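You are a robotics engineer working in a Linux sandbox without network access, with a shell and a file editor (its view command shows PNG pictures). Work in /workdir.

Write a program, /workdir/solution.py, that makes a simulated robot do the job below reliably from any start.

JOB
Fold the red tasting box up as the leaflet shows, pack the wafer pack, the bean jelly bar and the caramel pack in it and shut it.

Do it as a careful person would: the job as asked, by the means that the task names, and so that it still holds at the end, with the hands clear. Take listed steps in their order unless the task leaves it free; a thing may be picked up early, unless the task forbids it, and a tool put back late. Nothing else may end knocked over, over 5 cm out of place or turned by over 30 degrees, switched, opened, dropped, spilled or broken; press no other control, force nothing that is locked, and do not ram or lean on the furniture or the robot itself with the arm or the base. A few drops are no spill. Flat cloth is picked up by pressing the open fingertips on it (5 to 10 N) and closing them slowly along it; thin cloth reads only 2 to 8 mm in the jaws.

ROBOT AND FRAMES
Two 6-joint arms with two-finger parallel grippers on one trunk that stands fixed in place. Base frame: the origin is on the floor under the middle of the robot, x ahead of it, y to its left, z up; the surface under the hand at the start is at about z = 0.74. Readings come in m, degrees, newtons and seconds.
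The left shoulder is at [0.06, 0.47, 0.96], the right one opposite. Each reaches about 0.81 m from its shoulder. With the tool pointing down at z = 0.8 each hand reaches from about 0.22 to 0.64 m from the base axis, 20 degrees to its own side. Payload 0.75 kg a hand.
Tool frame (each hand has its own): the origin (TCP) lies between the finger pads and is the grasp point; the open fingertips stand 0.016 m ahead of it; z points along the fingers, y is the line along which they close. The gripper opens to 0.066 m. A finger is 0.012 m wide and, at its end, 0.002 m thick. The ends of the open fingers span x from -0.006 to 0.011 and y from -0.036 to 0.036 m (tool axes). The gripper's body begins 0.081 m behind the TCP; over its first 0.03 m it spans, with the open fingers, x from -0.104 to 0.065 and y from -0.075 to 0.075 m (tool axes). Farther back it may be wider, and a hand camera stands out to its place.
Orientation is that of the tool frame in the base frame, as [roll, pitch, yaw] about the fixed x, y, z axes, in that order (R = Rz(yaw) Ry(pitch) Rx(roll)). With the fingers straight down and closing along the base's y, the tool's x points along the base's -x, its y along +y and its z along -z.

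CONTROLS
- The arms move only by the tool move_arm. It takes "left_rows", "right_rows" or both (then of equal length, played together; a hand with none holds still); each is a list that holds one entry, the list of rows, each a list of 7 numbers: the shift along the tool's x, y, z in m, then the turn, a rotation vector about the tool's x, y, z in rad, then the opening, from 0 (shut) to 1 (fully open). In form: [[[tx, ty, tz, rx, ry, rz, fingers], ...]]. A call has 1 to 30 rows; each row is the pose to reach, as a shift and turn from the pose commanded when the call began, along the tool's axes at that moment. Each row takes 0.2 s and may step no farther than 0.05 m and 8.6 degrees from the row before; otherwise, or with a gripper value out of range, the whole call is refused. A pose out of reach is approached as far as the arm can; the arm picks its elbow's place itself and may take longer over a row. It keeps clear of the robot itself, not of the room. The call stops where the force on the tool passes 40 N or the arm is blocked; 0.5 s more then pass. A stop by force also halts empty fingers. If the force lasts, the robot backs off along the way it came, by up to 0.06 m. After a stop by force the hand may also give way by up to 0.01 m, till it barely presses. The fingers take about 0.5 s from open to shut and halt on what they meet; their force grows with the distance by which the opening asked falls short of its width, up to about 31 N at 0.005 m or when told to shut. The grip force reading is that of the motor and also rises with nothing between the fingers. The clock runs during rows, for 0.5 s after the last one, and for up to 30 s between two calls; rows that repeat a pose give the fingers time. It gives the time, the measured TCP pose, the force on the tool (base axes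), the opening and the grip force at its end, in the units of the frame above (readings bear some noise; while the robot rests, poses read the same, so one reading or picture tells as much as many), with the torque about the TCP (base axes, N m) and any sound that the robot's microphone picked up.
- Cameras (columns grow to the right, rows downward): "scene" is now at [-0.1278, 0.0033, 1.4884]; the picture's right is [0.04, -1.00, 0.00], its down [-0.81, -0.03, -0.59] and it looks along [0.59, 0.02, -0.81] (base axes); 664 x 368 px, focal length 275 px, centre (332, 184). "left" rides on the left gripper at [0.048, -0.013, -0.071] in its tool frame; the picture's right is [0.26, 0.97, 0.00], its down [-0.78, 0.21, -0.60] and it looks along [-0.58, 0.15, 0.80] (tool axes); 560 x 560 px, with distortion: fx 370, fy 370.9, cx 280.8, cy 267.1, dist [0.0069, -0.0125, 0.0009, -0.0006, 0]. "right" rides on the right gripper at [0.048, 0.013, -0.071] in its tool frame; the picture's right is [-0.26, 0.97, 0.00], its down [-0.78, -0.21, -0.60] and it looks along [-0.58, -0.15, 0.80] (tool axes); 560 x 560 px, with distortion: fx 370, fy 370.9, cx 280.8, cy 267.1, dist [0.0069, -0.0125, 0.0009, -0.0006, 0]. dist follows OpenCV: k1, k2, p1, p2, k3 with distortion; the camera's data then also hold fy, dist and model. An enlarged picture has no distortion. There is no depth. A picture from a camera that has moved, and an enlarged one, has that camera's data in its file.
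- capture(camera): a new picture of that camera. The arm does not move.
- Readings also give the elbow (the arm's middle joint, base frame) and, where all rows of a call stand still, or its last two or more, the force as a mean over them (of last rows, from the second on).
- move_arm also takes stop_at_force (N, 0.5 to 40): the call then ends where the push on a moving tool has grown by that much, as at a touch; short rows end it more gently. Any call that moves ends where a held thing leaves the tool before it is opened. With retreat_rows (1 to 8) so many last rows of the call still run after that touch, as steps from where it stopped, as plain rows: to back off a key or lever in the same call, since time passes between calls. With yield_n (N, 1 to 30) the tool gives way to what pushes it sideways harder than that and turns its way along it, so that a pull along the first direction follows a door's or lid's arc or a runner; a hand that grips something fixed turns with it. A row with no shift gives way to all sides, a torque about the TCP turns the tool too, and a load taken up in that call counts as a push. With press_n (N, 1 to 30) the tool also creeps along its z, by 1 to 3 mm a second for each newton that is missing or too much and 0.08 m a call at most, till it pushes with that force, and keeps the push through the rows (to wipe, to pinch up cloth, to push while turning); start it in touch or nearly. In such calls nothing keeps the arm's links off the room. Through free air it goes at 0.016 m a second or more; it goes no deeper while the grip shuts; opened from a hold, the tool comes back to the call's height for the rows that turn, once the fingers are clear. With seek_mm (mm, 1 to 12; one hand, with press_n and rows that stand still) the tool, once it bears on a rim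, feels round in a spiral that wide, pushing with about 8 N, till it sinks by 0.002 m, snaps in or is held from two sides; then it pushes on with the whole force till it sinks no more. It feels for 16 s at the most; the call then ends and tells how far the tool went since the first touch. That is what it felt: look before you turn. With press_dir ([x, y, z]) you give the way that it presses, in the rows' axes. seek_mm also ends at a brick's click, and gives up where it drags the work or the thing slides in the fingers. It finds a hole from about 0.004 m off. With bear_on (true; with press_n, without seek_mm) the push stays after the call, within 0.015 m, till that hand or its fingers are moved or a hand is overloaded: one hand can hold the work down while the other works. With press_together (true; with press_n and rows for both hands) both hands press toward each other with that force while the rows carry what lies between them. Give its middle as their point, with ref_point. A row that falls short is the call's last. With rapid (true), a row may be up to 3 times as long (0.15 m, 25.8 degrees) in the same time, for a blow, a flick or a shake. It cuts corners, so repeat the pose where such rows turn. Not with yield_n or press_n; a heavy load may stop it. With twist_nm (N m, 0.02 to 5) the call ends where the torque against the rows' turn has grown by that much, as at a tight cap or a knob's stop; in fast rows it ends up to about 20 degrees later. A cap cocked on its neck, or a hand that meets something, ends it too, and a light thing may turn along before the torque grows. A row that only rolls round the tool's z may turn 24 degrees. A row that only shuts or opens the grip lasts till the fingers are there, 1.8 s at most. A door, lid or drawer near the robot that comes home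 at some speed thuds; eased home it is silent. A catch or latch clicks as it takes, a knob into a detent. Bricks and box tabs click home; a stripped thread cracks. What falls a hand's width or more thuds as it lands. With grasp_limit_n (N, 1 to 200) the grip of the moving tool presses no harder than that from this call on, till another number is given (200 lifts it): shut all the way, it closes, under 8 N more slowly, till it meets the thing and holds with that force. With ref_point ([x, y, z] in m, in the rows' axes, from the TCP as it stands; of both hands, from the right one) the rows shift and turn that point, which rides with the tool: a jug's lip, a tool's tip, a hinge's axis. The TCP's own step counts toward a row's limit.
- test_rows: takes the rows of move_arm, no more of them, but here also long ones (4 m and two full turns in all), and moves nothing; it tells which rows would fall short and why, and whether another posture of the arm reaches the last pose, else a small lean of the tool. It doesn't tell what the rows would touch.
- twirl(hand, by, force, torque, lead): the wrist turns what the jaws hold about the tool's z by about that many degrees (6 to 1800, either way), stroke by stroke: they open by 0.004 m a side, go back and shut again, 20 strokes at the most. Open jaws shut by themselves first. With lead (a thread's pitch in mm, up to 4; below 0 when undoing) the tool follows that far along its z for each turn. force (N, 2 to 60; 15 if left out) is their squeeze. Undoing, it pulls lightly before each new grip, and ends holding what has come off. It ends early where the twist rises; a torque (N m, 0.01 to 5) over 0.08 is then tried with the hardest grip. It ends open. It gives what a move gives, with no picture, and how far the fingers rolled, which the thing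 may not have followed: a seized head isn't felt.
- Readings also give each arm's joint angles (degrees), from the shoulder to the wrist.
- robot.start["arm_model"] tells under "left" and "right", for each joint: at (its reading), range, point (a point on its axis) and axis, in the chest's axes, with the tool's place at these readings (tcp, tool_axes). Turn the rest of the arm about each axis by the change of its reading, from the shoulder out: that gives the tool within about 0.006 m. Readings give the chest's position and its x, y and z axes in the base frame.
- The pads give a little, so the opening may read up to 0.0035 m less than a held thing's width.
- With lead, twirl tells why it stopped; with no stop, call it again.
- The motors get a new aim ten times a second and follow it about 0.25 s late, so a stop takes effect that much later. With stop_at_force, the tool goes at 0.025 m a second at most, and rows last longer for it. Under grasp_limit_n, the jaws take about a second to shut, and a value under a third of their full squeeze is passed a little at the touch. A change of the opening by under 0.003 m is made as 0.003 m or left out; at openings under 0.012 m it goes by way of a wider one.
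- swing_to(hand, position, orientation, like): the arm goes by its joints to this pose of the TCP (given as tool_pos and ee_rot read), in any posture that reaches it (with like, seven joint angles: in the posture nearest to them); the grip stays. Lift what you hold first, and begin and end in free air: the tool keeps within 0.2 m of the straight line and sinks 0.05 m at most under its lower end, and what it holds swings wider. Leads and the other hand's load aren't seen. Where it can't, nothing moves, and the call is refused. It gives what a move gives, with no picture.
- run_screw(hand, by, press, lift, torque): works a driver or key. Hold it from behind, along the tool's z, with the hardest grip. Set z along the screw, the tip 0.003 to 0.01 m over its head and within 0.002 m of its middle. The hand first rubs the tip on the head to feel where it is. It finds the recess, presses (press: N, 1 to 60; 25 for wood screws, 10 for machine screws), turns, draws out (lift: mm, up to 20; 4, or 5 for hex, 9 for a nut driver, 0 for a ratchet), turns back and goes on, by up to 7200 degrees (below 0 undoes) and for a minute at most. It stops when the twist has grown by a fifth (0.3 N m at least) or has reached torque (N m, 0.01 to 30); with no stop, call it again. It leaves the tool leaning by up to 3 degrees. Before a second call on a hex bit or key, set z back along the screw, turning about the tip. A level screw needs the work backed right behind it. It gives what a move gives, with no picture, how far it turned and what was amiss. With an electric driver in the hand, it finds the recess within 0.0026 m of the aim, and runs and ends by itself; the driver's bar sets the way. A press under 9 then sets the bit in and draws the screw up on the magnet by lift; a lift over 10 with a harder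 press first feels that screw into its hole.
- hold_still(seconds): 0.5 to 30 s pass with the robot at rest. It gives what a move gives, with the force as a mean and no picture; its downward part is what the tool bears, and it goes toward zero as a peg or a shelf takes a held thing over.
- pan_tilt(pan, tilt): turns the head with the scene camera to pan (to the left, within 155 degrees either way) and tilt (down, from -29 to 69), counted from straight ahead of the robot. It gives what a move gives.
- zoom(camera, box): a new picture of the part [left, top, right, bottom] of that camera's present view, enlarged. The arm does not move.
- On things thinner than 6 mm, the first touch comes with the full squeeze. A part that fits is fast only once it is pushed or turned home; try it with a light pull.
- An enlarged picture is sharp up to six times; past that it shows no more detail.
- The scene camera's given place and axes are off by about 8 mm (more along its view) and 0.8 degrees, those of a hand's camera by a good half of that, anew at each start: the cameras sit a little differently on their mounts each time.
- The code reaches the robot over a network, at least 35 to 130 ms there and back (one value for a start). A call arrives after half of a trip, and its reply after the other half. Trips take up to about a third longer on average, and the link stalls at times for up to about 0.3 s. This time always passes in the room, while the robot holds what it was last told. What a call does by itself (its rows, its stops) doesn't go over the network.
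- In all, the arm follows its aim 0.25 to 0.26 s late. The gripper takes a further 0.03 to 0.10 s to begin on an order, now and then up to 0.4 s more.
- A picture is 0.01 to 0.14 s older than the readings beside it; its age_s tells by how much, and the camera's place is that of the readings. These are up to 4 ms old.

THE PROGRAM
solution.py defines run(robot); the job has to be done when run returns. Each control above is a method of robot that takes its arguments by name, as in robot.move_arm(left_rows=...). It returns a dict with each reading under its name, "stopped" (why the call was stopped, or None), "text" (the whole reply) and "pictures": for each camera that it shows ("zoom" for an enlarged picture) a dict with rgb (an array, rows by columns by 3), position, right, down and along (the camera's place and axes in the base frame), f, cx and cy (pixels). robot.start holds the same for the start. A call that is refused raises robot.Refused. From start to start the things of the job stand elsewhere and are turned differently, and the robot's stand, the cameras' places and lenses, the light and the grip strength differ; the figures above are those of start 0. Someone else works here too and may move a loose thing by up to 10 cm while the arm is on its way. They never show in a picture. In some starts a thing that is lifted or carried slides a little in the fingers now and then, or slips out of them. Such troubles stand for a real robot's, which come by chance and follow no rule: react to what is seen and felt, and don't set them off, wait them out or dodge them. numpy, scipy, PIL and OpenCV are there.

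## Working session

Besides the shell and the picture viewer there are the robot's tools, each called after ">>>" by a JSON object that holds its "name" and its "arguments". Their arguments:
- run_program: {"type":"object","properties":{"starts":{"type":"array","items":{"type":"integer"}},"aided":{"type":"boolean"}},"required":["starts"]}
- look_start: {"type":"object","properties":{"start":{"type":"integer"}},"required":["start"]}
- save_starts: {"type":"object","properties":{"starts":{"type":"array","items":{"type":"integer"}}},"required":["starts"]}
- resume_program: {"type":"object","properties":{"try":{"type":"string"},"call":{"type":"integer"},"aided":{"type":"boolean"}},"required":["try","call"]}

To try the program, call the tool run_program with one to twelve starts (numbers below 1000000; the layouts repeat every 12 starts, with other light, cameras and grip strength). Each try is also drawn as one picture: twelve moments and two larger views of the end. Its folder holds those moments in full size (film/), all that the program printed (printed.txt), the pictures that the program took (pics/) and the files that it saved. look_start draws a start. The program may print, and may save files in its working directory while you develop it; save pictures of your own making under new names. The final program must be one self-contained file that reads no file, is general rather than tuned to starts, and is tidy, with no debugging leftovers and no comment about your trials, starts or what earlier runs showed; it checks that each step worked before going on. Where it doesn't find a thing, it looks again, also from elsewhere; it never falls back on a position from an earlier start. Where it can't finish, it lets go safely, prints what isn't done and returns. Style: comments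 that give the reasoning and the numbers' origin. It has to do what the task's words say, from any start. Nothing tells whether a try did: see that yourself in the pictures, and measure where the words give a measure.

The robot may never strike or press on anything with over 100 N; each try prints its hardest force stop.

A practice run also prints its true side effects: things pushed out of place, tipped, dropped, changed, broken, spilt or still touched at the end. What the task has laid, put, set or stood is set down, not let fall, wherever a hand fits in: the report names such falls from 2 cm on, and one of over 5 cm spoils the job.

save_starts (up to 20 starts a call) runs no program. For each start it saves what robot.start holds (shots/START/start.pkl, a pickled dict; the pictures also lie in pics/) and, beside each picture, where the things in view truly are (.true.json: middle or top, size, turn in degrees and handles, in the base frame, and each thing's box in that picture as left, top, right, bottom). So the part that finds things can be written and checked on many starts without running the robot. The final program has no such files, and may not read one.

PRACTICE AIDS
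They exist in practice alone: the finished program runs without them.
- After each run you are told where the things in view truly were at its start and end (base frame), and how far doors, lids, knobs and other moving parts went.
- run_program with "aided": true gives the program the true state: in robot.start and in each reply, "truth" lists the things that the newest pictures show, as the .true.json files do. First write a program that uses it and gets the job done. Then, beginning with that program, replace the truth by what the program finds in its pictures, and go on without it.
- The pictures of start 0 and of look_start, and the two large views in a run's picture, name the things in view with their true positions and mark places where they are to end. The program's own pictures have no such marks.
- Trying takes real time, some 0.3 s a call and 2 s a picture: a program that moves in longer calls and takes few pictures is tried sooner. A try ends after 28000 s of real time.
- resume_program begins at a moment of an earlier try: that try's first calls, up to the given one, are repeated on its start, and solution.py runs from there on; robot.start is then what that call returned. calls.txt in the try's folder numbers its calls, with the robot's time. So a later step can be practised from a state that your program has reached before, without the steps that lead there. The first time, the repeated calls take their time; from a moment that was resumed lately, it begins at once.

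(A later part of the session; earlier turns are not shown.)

View /workdir/runs/002_start0/pics/004_zoom.png

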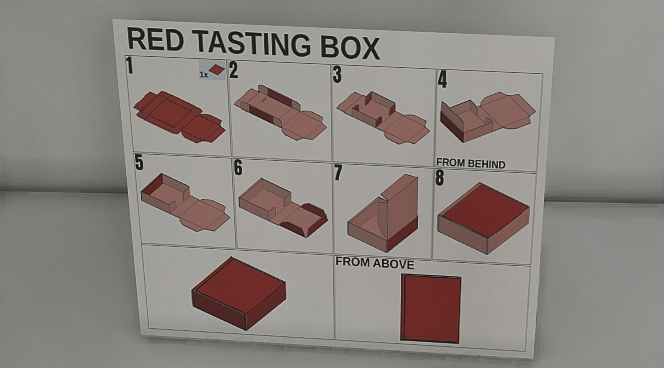

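View /workdir/runs/002_start0/pics/005_zoom.png

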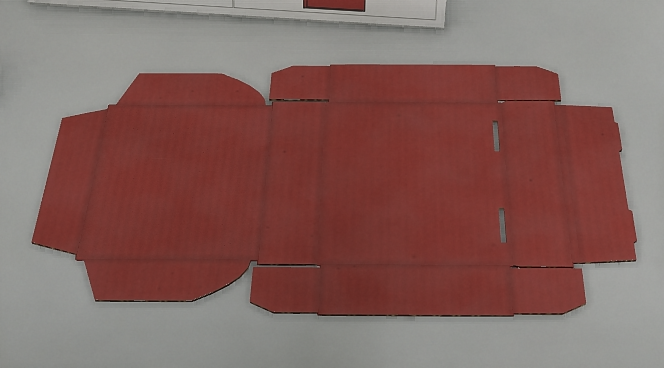

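View /workdir/runs/002_start0/pics/010_left.png

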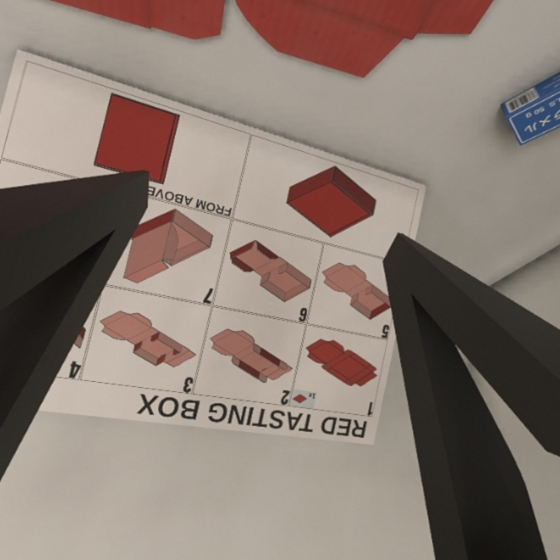

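View /workdir/runs/002_start0/film.png

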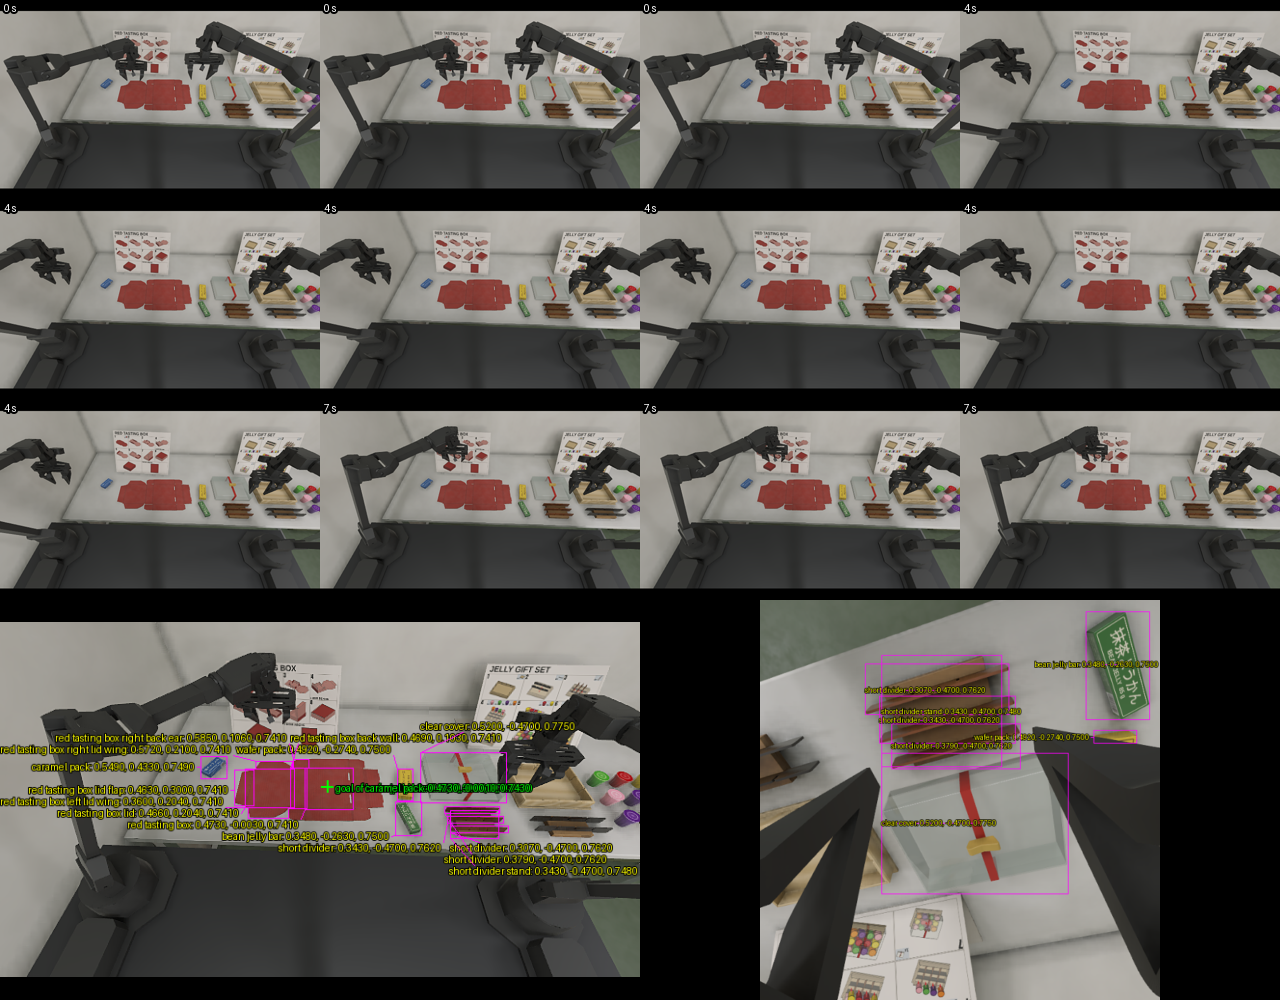

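```bash
cd /workdir; python3 -c "
import cv2, numpy as np
a=cv2.imread('runs/002_start0/pics/006_zoom.png'); b=cv2.imread('runs/002_start0/pics/007_zoom.png')
im=np.hstack([a[:,130:540],b[:,125:530]])
cv2.imwrite('pics/leaf.png',cv2.resize(im,None,fx=2,fy=2,interpolation=cv2.INTER_CUBIC))
"
```

```text
(no output)
```

View /workdir/pics/leaf.png

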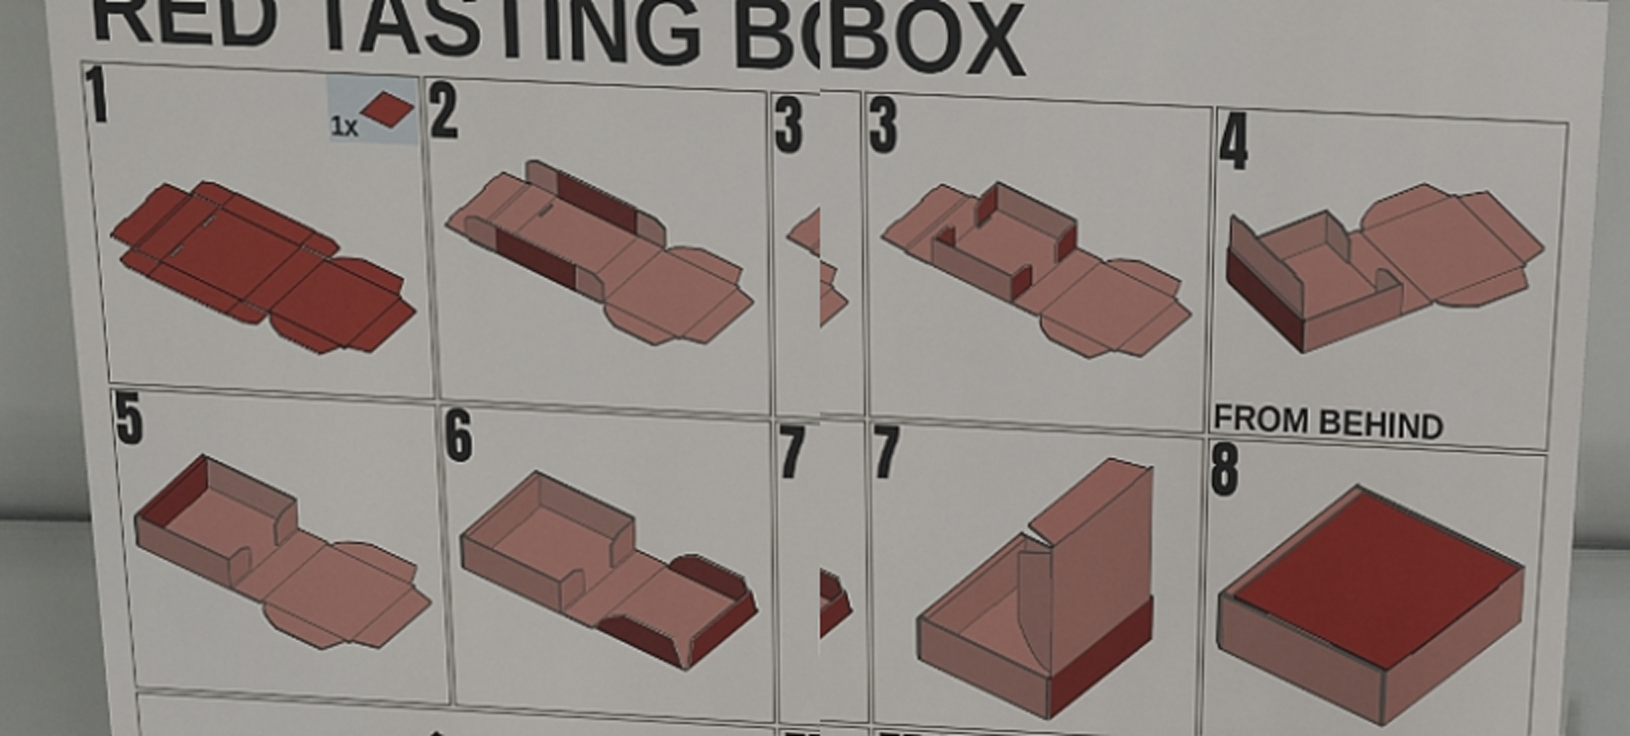

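```bash
cd /workdir; pip list 2>/dev/null | head -30; cat > geo.py <<'EOF'
import json, numpy as np, collections
D=collections.defaultdict(list); other=collections.defaultdict(list)
for i in range(12):
    T={}
    for c in ['scene','left','right']:
        for t in json.load(open(f'shots/{i}/pics/000_{c}.true.json'))['things']: T[t['name']]=t
    b=T['red tasting box']; c=np.array(b['centre']); 
    # better yaw from far parts
    far=[t for n,t in T.items() if n.endswith('lid flap') or n.endswith('box lid')]
    d=np.array(far[0]['centre'])-c; a=np.arctan2(-d[0],d[1])
    R=np.array([[np.cos(a),np.sin(a),0],[-np.sin(a),np.cos(a),0],[0,0,1]])
    print(i,round(np.degrees(a),2),b['yaw'])
    for n,t in T.items():
        if 'pivot' in t:
            D[n].append(np.r_[R@(np.array(t['centre'])-c),R@(np.array(t['pivot'])-c),R@np.array(t['axis']),t['shut_open']])
        else: other[n].append(1)
np.set_printoptions(precision=1,suppress=True,linewidth=200)
for n,v in D.items():
    m=np.mean(v,0); print(n[16:].ljust(18),len(v),'c',m[:2]*1000,'p',m[3:5]*1000,'ax',m[6:9],m[9:])
print({k:len(v) for k,v in other.items()})
EOF
python3 geo.py
```

```text
0 1.94 2.0
1 -0.83 -1.0
2 0.28 0.0
3 22.47 23.0
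4 19.75 20.0
5 -6.1 -6.0
6 -4.69 -5.0
7 18.26 18.0
8 32.24 32.0
9 -15.38 -15.0
10 25.45 25.0
11 -0.55 0.0
left lid wing      12 c [-105.9  210.4] p [-87.1 207.4] ax [0. 1. 0.] [90.  0.]
left back ear      12 c [-116.1  105.7] p [-116.9   78. ] ax [ 1. -0.  0.] [90.  0.]
lid                12 c [  0.  207.3] p [ -0.  130.6] ax [ 1. -0.  0.] [90.  0.]
back wall          12 c [ -0.2 106.4] p [-0.2 81.5] ax [ 1. -0.  0.] [90.  0.]
lid flap           7 c [  0.1 303.8] p [  0.1 283.6] ax [ 1. -0.  0.] [90.  0.]
left side          12 c [-116.1    0.1] p [-91.6  -0.2] ax [0. 1. 0.] [90.  0.]
right lid wing     5 c [105.7 210.5] p [ 87.  207.4] ax [-0. -1.  0.] [90.  0.]
right back ear     7 c [115.8 105.6] p [116.7  78.2] ax [ 1. -0.  0.] [90.  0.]
left front ear     12 c [-116.1 -107.5] p [-116.8  -78.3] ax [-1.  0.  0.] [90.  0.]
right side         6 c [116.3  -0.1] p [91.4  0.2] ax [-0. -1.  0.] [90.  0.]
inner wall         9 c [  -0.  -161.7] p [  -0.3 -137.5] ax [-1.  0.  0.] [90.  0.]
front wall         11 c [  -0.  -106.4] p [  0.1 -81.6] ax [-1.  0.  0.] [90.  0.]
wall top           10 c [  -0.2 -134. ] p [  -0.1 -130.6] ax [-1.  0.  0.] [90.  0.]
right front ear    5 c [ 116.5 -107.6] p [116.9 -78.1] ax [-1. -0.  0.] [90.  0.]
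{'red tasting box': 12, 'wafer pack': 12, 'red tasting box inside': 12, 'bean jelly bar': 12, 'caramel pack': 12}
```

```bash
cd /workdir; mkdir -p dev; cat > dev/motion.py <<'EOF'
import numpy as np, json, pickle
import cv2
from scipy.spatial.transform import Rotation as Rot, Slerp
np.set_printoptions(precision=4, suppress=True, linewidth=200)
HANDS=('left','right')
def unit(v):
    v=np.asarray(v,float); return v/np.linalg.norm(v)
def frame(z,y):
    z=unit(z); y=np.asarray(y,float); y=unit(y-z*(y@z))
    return np.column_stack([np.cross(y,z),y,z])
def rotv(v): return Rot.from_rotvec(v).as_matrix()
def logr(R): return Rot.from_matrix(R).as_rotvec()
class Rig:
    def __init__(s,robot):
        s.robot=robot; s.r=robot.start; s.cmd={}; s.grip={h:1.0 for h in HANDS}; s.n=0; s.log=[]
        for h in HANDS: s.cmd[h]=s.read(h)
    def call(s,name,**k):
        r=getattr(s.robot,name)(**k); s.n+=1
        if 'left_tool_pos' in r: s.r=r
        if r.get('stopped'): print('STOPPED',s.n,r['stopped'])
        for kk in r:
            if 'sound' in kk or 'heard' in kk: print('SOUND',s.n,r[kk])
        s.log.append((s.n,name,{h:s.cmd[h] for h in HANDS},{a:b for a,b in r.items() if a!='pictures'}))
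        s.last=r
        return r
    def read(s,h):
        return np.array(s.r[h+'_tool_pos']),Rot.from_euler('xyz',s.r[h+'_ee_rot'],degrees=True).as_matrix()
    def swing(s,h,p,R,like=None):
        k={} if like is None else {'like':like}
        s.cmd[h]=(np.array(p,float),R)
        return s.call('swing_to',hand=h,position=[float(x) for x in p],orientation=[float(x) for x in Rot.from_matrix(R).as_euler('xyz',degrees=True)],**k)
    def move(s,paths,step=0.03,turn=7.0,**k):
        """paths: hand -> list of (p,R,grip), equal lengths"""
        hs=list(paths); seq={h:[] for h in hs}
        prev={h:(*s.cmd[h],s.grip[h]) for h in hs}
        for i in range(len(paths[hs[0]])):
            n=1
            for h in hs:
                p,R,g=paths[h][i]
                n=max(n,int(np.ceil(np.linalg.norm(p-prev[h][0])/step-1e-6)),int(np.ceil(np.degrees(np.linalg.norm(logr(prev[h][1].T@R)))/turn-1e-6)))
            for h in hs:
                p,R,g=paths[h][i]; p0,R0,g0=prev[h]; w=logr(R0.T@R)
                if g is None: g=g0
                for j in range(1,n+1):
                    seq[h].append((p0+(p-p0)*j/n,R0@rotv(w*j/n),g0+(g-g0)*j/n))
                prev[h]=(p,R,g)
        for a in range(0,len(seq[hs[0]]),30):
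            rows={}
            for h in hs:
                p0,R0=s.cmd[h]; part=seq[h][a:a+30]
                rows[h+'_rows']=[[[*map(float,R0.T@(p-p0)),*map(float,logr(R0.T@R)),float(np.clip(g,0,1))] for p,R,g in part]]
                s.cmd[h]=part[-1][:2]; s.grip[h]=part[-1][2]
            r=s.call('move_arm',**rows,**k)
        return r
    def show(s,h,tag=''):
        p,R=s.read(h); pc,Rc=s.cmd[h]
        print(tag,s.n,h,'pos',p,'err',np.round((p-pc)*1000,1),'rot',np.round(np.degrees(logr(R@Rc.T)),1),'F',s.r[h+'_contact_force'],'w',s.r[h+'_grip_width'],'q',s.r[h+'_joint angles'])
    def zoom_at(s,cam,P,half):
        d=np.asarray(P)-cam['position']; z=d@cam['along']
        x=cam['cx']+cam['f']*(d@cam['right'])/z; y=cam['cy']+cam['f']*(d@cam['down'])/z
        w=half*cam['f']/z; hh=w*368/664
        return s.call('zoom',camera='scene',box=[float(x-w),float(y-hh),float(x+w),float(y+hh)])['pictures']['zoom']
    def save(s): pickle.dump(s.log,open('log.pkl','wb'))
DOWN=frame([0,0,-1],[0,1,0])
EOF
cat > dev/e1.py <<'EOF'
def run(robot):
    g=Rig(robot); cam=robot.start['pictures']['scene']
    g.swing('left',[0.33,0.52,1.0],DOWN); g.swing('right',[0.30,-0.45,1.0],DOWN)
    for P in [(0.47,-0.08,0.74),(0.47,0.2,0.74),(0.47,0.06,0.74)]:
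        g.zoom_at(cam,P,0.2)
    # gripper seen from different sides
    for R,gr in [(frame([0,1,0],[1,0,0]),1),(frame([0,1,0],[0.8,0,0.6]),1),(frame([0,1,0],[0.8,0,0.6]),0),(frame([0,1,0],[0.6,0,-0.8]),0)]:
        p=np.array([0.25,0.0,1.0])
        try:
            g.swing('right',p,R)
        except robot.Refused as e:
            print(e); continue
        g.move({'right':[(p,R,gr)]*3}); g.show('right')
        g.zoom_at(cam,p-0.08*R[:,2],0.2)
        g.call('capture',camera='right')
    g.swing('right',[0.30,-0.3,1.0],DOWN)
    g.move({'right':[(*g.cmd['right'],1)]})
    # hand camera views of the blank
    for h,sg in (('right',-1),('left',1)):
        for p,z,y in [((0.42,0.1*sg+0.05,0.92),(0,0,-1),(0,1,0)),((0.42,0.1*sg+0.05,0.92),(0,0,-1),(0,-1,0)),((0.42,0.05*sg+0.05,0.85),(0.3,-0.5*sg,-1),(-sg,0,0)),((0.42,0.05*sg+0.05,0.85),(0.3,-0.5*sg,-1),(sg,0,0)),((0.35,0.05,0.82),(1,-0.5*sg,-1),(0,-1,0))]:
            try:
                g.swing(h,p,frame(z,y))
            except robot.Refused as e:
                print(e); continue
            g.show(h); g.call('capture',camera=h)
        g.swing(h,[0.30,0.45*sg,1.0],DOWN)
    g.save()
EOF
cat dev/motion.py dev/e1.py > solution.py
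```

```text
(no output)
```

>>> {"name": "run_program", "arguments": {"starts": [0], "aided": true}}

```text
start 0: the program ran to its end; ended at 58 s after 45 calls; force stops 0; side effects: none; picture: runs/003_start0/film.png
truly, at the start (base frame, m): red tasting box middle [0.473, -0.003, 0.741], turned 2.0 degrees; wafer pack middle [0.492, -0.274, 0.75], turned -8.0 degrees; red tasting box inside top [0.473, -0.001, 0.743], turned 2.0 degrees; bean jelly bar middle [0.348, -0.263, 0.75], turned 17.0 degrees; caramel pack middle [0.549, 0.433, 0.749], turned -29.0 degrees; red tasting box left lid wing middle [0.36, 0.204, 0.741], turned to 0.0 degrees (shut 90.0, open 0.0); red tasting box left back ear middle [0.353, 0.099, 0.741], turned to 0.0 degrees (shut 90.0, open 0.0); red tasting box lid middle [0.466, 0.204, 0.741], turned to 0.0 degrees (shut 90.0, open 0.0); red tasting box back wall middle [0.469, 0.103, 0.741], turned to -0.0 degrees (shut 90.0, open 0.0); red tasting box lid flap middle [0.463, 0.3, 0.741], turned to 0.0 degrees (shut 90.0, open 0.0); red tasting box left side middle [0.356, -0.007, 0.741], turned to 0.0 degrees (shut 90.0, open 0.0); red tasting box right lid wing middle [0.572, 0.21, 0.741], turned to 0.0 degrees (shut 90.0, open 0.0); red tasting box right back ear middle [0.585, 0.106, 0.741], turned to 0.0 degrees (shut 90.0, open 0.0); red tasting box left front ear middle [0.36, -0.114, 0.741], turned to -0.0 degrees (shut 90.0, open 0.0); red tasting box right side middle [0.589, 0.0, 0.741], turned to 0.0 degrees (shut 90.0, open 0.0); red tasting box inner wall middle [0.478, -0.165, 0.741], turned to 0.0 degrees (shut 90.0, open 0.0)
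truly, at the end (base frame, m): red tasting box middle [0.473, -0.003, 0.741], turned 2.0 degrees; wafer pack middle [0.492, -0.274, 0.75], turned -8.0 degrees; red tasting box inside top [0.473, -0.001, 0.743], turned 2.0 degrees; bean jelly bar middle [0.348, -0.263, 0.75], turned 17.0 degrees; caramel pack middle [0.549, 0.433, 0.749], turned -29.0 degrees; short divider middle [0.307, -0.47, 0.762], turned -90.0 degrees; short divider middle [0.343, -0.47, 0.762], turned -90.0 degrees; short divider middle [0.379, -0.47, 0.762], turned -90.0 degrees; short divider stand middle [0.343, -0.47, 0.748], turned -90.0 degrees; clear cover middle [0.52, -0.47, 0.775], turned -90.0 degrees; red tasting box lid flap middle [0.463, 0.3, 0.741], turned to 0.0 degrees (shut 90.0, open 0.0); red tasting box left lid wing middle [0.36, 0.204, 0.741], turned to 0.0 degrees (shut 90.0, open 0.0); long divider middle [0.317, -0.76, 0.762], turned -90.0 degrees; long divider middle [0.353, -0.76, 0.762], turned -90.0 degrees; red tasting box lid middle [0.466, 0.204, 0.741], turned to 0.0 degrees (shut 90.0, open 0.0); long divider stand middle [0.335, -0.76, 0.748], turned -90.0 degrees
truly, parts that move: red tasting box left lid wing turns from 90 (shut) to 0 (open) degrees: 0 at the start, 0 to 0 on the way, 0 at the end; red tasting box left back ear turns from 90 (shut) to 0 (open) degrees: 0 at the start, 0 to 0 on the way, 0 at the end; red tasting box lid turns from 90 (shut) to 0 (open) degrees: 0 at the start, 0 to 0 on the way, 0 at the end; red tasting box back wall turns from 90 (shut) to 0 (open) degrees: -0 at the start, -0 to -0 on the way, -0 at the end; red tasting box lid flap turns from 90 (shut) to 0 (open) degrees: 0 at the start, 0 to 0 on the way, 0 at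 the end; red tasting box left side turns from 90 (shut) to 0 (open) degrees: 0 at the start, 0 to 0 on the way, 0 at the end; red tasting box right lid wing turns from 90 (shut) to 0 (open) degrees: 0 at the start, 0 to 0 on the way, 0 at the end; red tasting box right back ear turns from 90 (shut) to 0 (open) degrees: 0 at the start, 0 to 0 on the way, 0 at the end
 7 right pos [ 0.2517 -0.0012  0.9959] err [ 1.7 -1.2 -4.1] rot [-0.5 -0.1  0. ] F [1.4, -0.8, 3.8] w 0.066 q [54.5, 16.4, 0.0, 124.6, 137.3, 58.8, 25.0]
 11 right pos [ 0.2508 -0.0014  0.9937] err [ 0.8 -1.4 -6.3] rot [-0.9  0.7  0.1] F [0.2, 0.5, 1.8] w 0.066 q [54.6, 16.5, 0.0, 124.8, 137.1, 58.6, -11.0]
 15 right pos [ 0.2517 -0.0013  0.9943] err [ 1.7 -1.3 -5.7] rot [-0.7  0.4 -0.1] F [0.5, 0.3, 4.6] w 0.0 q [54.6, 16.5, 0.0, 124.8, 137.6, 58.7, -11.6]
 19 right pos [ 0.2519 -0.0013  0.9929] err [ 1.9 -1.3 -7.1] rot [-1.  -0.1 -0.3] F [1.9, 1.0, 1.3] w 0.0 q [54.7, 16.5, 0.0, 124.9, 137.8, 58.4, 77.7]
 24 right pos [ 0.4191 -0.0548  0.9098] err [ -0.9  -4.8 -10.2] rot [-0.9  1.2  0.2] F [-11.1, -13.0, -2.3] w 0.066 q [49.0, 45.1, 0.0, 48.6, 0.3, 87.7, 48.8]
 26 right pos [ 0.4206 -0.0541  0.9088] err [  0.6  -4.1 -11.2] rot [-1.   0.8 -0.7] F [0.6, -0.8, 0.4] w 0.066 q [49.1, 45.5, 0.0, 48.2, -0.1, 87.6, -130.2]
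 28 right pos [ 0.4192 -0.0066  0.8269] err [ -0.8  -6.6 -23.1] rot [-2.1  1.3  0. ] F [9.7, 9.7, -4.0] w 0.066 q [50.9, 39.0, 0.0, 81.5, 7.2, 32.1, 139.3]
 30 right pos [ 0.4182 -0.0068  0.827 ] err [ -1.8  -6.8 -23. ] rot [-1.7  1.7 -0.7] F [6.2, 7.4, -4.6] w 0.066 q [51.0, 38.9, 0.0, 81.7, 7.3, 32.0, -39.9]
 32 right pos [0.3513 0.0463 0.814 ] err [ 1.3 -3.7 -6. ] rot [-0.3  0.7 -0.6] F [0.4, 2.0, 3.0] w 0.066 q [70.6, 42.8, 0.0, 86.6, -69.9, 33.5, -61.5]
 35 left pos [0.4154 0.1537 0.9115] err [-4.6  3.7 -8.5] rot [ 0.9  1.2 -0.4] F [-8.9, 8.0, -0.7] w 0.066 q [41.6, 28.0, 0.0, 78.5, 0.2, 75.0, 41.1]
 37 left pos [0.4172 0.153  0.9116] err [-2.8  3.  -8.4] rot [0.9 1.1 0.6] F [-6.0, 6.7, -0.2] w 0.066 q [41.6, 28.3, 0.0, 78.1, 0.0, 75.0, -137.9]
 39 left pos [0.4189 0.1052 0.8328] err [ -1.1   5.2 -17.2] rot [1.5 1.4 0. ] F [8.3, -5.8, -4.2] w 0.066 q [42.3, 27.1, 0.0, 102.5, 20.1, 24.5, 119.6]
 41 left pos [0.4176 0.1056 0.8327] err [ -2.4   5.6 -17.3] rot [1.3 1.7 0.6] F [7.2, -6.3, -3.7] w 0.066 q [42.4, 27.0, 0.0, 102.8, 20.0, 24.5, -59.7]
 43 left pos [0.3508 0.0532 0.815 ] err [ 0.8  3.2 -5. ] rot [0.4 0.7 0.9] F [0.5, 1.4, 3.1] w 0.066 q [65.9, 30.6, 0.0, 111.8, -94.1, 28.5, -37.2]
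```

```bash
cd /workdir; ls runs/003_start0 runs/003_start0/pics | grep -v json | tr '\n' ' '; cat > mont.py <<'EOF'
import sys, cv2, numpy as np
# usage: mont.py out cols scale files...
out,cols,sc=sys.argv[1],int(sys.argv[2]),float(sys.argv[3])
ims=[]
for f in sys.argv[4:]:
    im=cv2.imread(f); im=cv2.resize(im,None,fx=sc,fy=sc,interpolation=cv2.INTER_AREA if sc<1 else cv2.INTER_CUBIC)
    cv2.putText(im,f.split('/')[-1][:-4],(4,14),0,0.45,(0,255,255),1); ims.append(im)
H=max(i.shape[0] for i in ims); W=max(i.shape[1] for i in ims)
rows=(len(ims)+cols-1)//cols
M=np.zeros((rows*H,cols*W,3),np.uint8)
for k,i in enumerate(ims): M[k//cols*H:k//cols*H+i.shape[0],k%cols*W:k%cols*W+i.shape[1]]=i
cv2.imwrite(out,M)
EOF
P=runs/003_start0/pics; python3 mont.py pics/m.png 2 1 $P/008_zoom.png $P/012_zoom.png $P/016_zoom.png $P/020_zoom.png;  python3 mont.py pics/m2.png 4 0.6 $P/017_right.png $P/02[5-9]_right.png $P/03?_right.png $P/03[68]_left.png $P/04?_left.png
```

```text
runs/003_start0: calls.txt film film.png log.pkl pics printed.txt solution.py  runs/003_start0/pics: 000_left.png 000_right.png 000_scene.png 003_zoom.png 004_zoom.png 005_zoom.png 009_zoom.png 010_right.png 013_zoom.png 014_right.png 018_zoom.png 019_right.png 022_zoom.png 023_right.png 028_right.png 031_right.png 033_right.png 036_right.png 038_right.png 042_left.png 044_left.png 047_left.png 049_left.png 052_left.png [ WARN:0@0.006] global loadsave.cpp:275 findDecoder imread_('runs/003_start0/pics/008_zoom.png'): can't open/read file: check file path/integrity
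Traceback (most recent call last):
  File "/workdir/mont.py", line 6, in <module>
    im=cv2.imread(f); im=cv2.resize(im,None,fx=sc,fy=sc,interpolation=cv2.INTER_AREA if sc<1 else cv2.INTER_CUBIC)
                         ~~~~~~~~~~^^^^^^^^^^^^^^^^^^^^^^^^^^^^^^^^^^^^^^^^^^^^^^^^^^^^^^^^^^^^^^^^^^^^^^^^^^^^^^^
cv2.error: OpenCV(4.12.0) /io/opencv/modules/imgproc/src/resize.cpp:4208: error: (-215:Assertion failed) !ssize.empty() in function 'resize'

[ WARN:0@0.006] global loadsave.cpp:275 findDecoder imread_('runs/003_start0/pics/017_right.png'): can't open/read file: check file path/integrity
Traceback (most recent call last):
  File "/workdir/mont.py", line 6, in <module>
    im=cv2.imread(f); im=cv2.resize(im,None,fx=sc,fy=sc,interpolation=cv2.INTER_AREA if sc<1 else cv2.INTER_CUBIC)
                         ~~~~~~~~~~^^^^^^^^^^^^^^^^^^^^^^^^^^^^^^^^^^^^^^^^^^^^^^^^^^^^^^^^^^^^^^^^^^^^^^^^^^^^^^^
cv2.error: OpenCV(4.12.0) /io/opencv/modules/imgproc/src/resize.cpp:4208: error: (-215:Assertion failed) !ssize.empty() in function 'resize'
```

View /workdir/pics/m.png

```text
The path /workdir/pics/m.png does not exist. Please provide a valid path.
```

View /workdir/pics/m2.png

```text
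The path /workdir/pics/m2.png does not exist. Please provide a valid path.
```

```bash
cd /workdir; head -20 runs/003_start0/calls.txt | tr '\n' ';'; P=runs/003_start0/pics; python3 mont.py pics/m.png 2 1 $P/009_zoom.png $P/013_zoom.png $P/018_zoom.png $P/022_zoom.png;  python3 mont.py pics/m2.png 4 0.6 $P/019_right.png $P/028_right.png $P/03?_right.png $P/04?_left.png $P/05?_left.png
```

```text
1 1.8 s swing_to;2 3.6 s swing_to;3 3.7 s zoom;4 3.8 s zoom;5 3.9 s zoom;6 7.4 s swing_to;7 8.6 s move_arm;8 8.7 s zoom;9 8.8 s capture;10 10.1 s swing_to;11 11.3 s move_arm;12 11.4 s zoom;13 11.5 s capture;14 12.4 s swing_to;15 14.0 s move_arm;16 14.1 s zoom;17 14.2 s capture;18 16.1 s swing_to;19 17.3 s move_arm;20 17.4 s zoom;
```

View /workdir/pics/m.png

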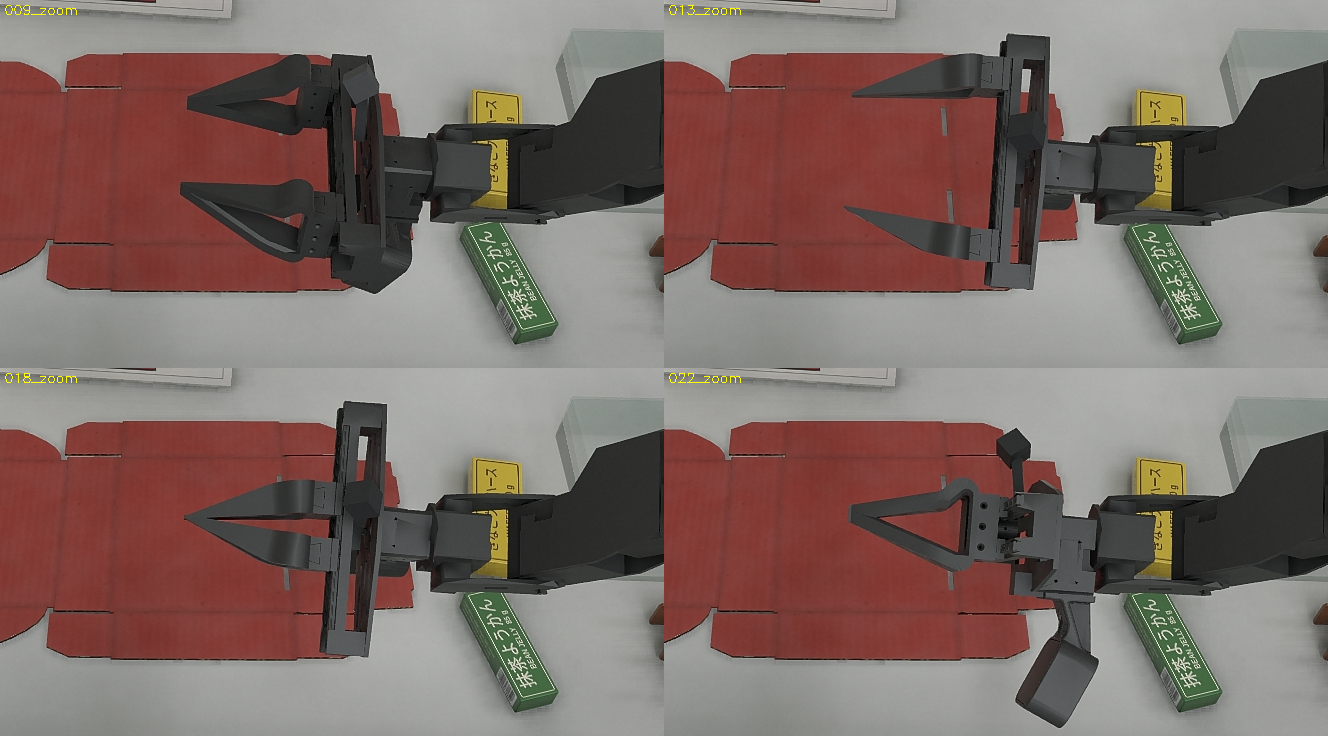

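View /workdir/pics/m2.png

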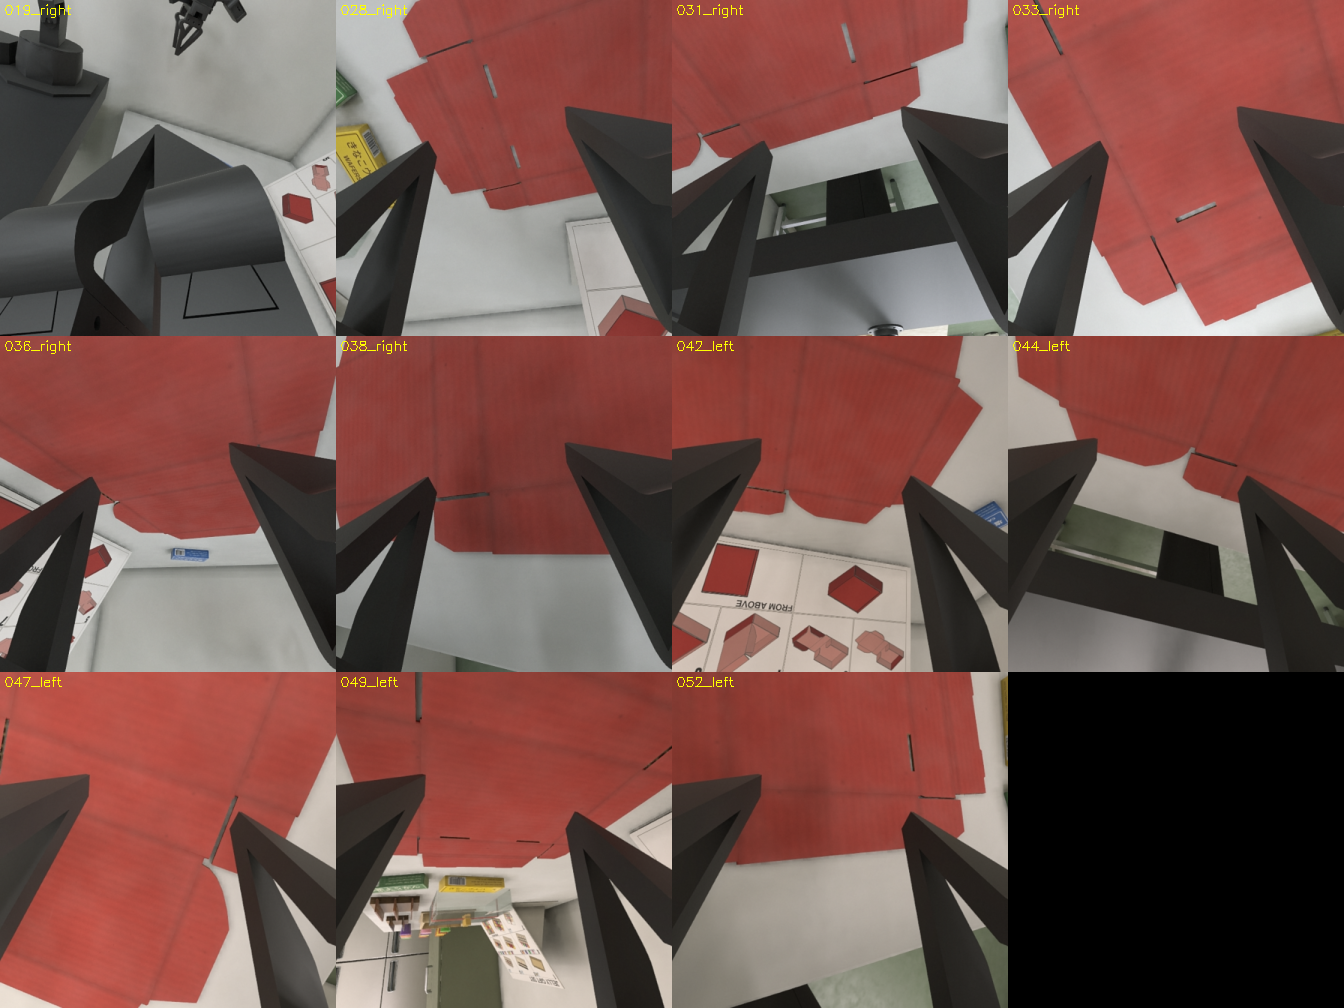

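```bash
cd /workdir; cat > rect.py <<'EOF'
import cv2, json, numpy as np
P='runs/003_start0/pics/'
a=np.radians(1.94); c=np.array([0.473,-0.003])
S=3.0 # px/mm
us=np.arange(-160,160,1/S); vs=np.arange(340,-210,-1/S)
V,U=np.meshgrid(vs,-us)
X=c[0]+(U*np.cos(a)-V*np.sin(a))/1000; Y=c[1]+(U*np.sin(a)+V*np.cos(a))/1000
acc=np.zeros(U.shape+(3,)); w=np.zeros(U.shape)
for n in ['003','004','005']:
    im=cv2.imread(P+n+'_zoom.png'); k=json.load(open(P+n+'_zoom.json'))
    d=np.dstack([X,Y,np.full_like(X,0.743)])-k['position']; z=d@k['along']
    x=k['cx']+k['f']*(d@k['right'])/z-0.5; y=k['cy']+k['f']*(d@k['down'])/z-0.5
    m=(x>2)&(x<661)&(y>2)&(y<365)
    acc+=cv2.remap(im,x.astype('f4'),y.astype('f4'),cv2.INTER_CUBIC)*m[...,None]; w+=m
im=(acc/np.maximum(w,1)[...,None])
np.save('rect.npy',im)
g=im[...,2]
# crease profiles
def mins(prof,coord):
    p=cv2.GaussianBlur(prof[None].astype('f4'),(0,0),3)[0]-cv2.GaussianBlur(prof[None].astype('f4'),(0,0),20)[0]
    return [(round(coord[i],1),round(float(p[i]),1)) for i in range(1,len(p)-1) if p[i]<p[i-1] and p[i]<p[i+1] and p[i]<-2.5]
for lo,hi in [(-70,-50),(-10,10),(50,70)]:
    sel=(U[:,0]>lo)&(U[:,0]<hi); print('v creases',lo,mins(g[sel].mean(0),vs))
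for lo,hi in [(-60,-20),(20,60),(170,250)]:
    sel=(vs>lo)&(vs<hi); print('u creases',lo,mins(g[:,sel].mean(1),U[:,0]))
out=np.clip(im*1.5,0,255).astype('u1')
for v in range(-200,340,20):
    x=int((340-v)*S); cv2.line(out,(x,0),(x,8),(0,0,0)); cv2.putText(out,str(v),(x-12,20),0,0.4,(0,0,0))
for u in range(-140,160,20):
    y=int((160-u)*S); cv2.line(out,(0,y),(8,y),(0,0,0)); cv2.putText(out,str(u),(10,y+4),0,0.4,(0,0,0))
cv2.imwrite('pics/rect.png',out)
EOF
python3 rect.py
```

```text
v creases -70 [(np.float64(324.0), -13.2), (np.float64(318.3), -4.8), (np.float64(284.0), -6.9), (np.float64(255.0), -4.1), (np.float64(130.7), -6.8), (np.float64(81.3), -4.9), (np.float64(-78.7), -12.4), (np.float64(-132.7), -7.4), (np.float64(-140.3), -5.4), (np.float64(-189.0), -12.6)]
v creases -10 [(np.float64(323.7), -14.0), (np.float64(283.7), -7.5), (np.float64(263.0), -3.5), (np.float64(130.7), -7.0), (np.float64(81.3), -5.4), (np.float64(-83.3), -6.2), (np.float64(-140.3), -5.7), (np.float64(-186.0), -10.5)]
v creases 50 [(np.float64(323.3), -11.8), (np.float64(317.3), -5.3), (np.float64(283.7), -6.9), (np.float64(130.0), -6.6), (np.float64(80.7), -5.3), (np.float64(-78.0), -17.7), (np.float64(-133.7), -3.4), (np.float64(-142.0), -6.6), (np.float64(-189.0), -10.2)]
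u creases -60 [(np.float64(152.0), -64.0), (np.float64(137.3), -9.4), (np.float64(88.7), -8.0), (np.float64(-95.3), -7.0), (np.float64(-138.0), -47.0)]
u creases 20 [(np.float64(157.7), -80.9), (np.float64(137.3), -13.8), (np.float64(88.3), -6.7), (np.float64(-95.3), -6.7), (np.float64(-138.3), -43.4)]
u creases 170 [(np.float64(156.7), -73.6), (np.float64(124.0), -13.9), (np.float64(83.7), -7.7), (np.float64(-90.7), -6.7), (np.float64(-134.3), -44.4)]
```

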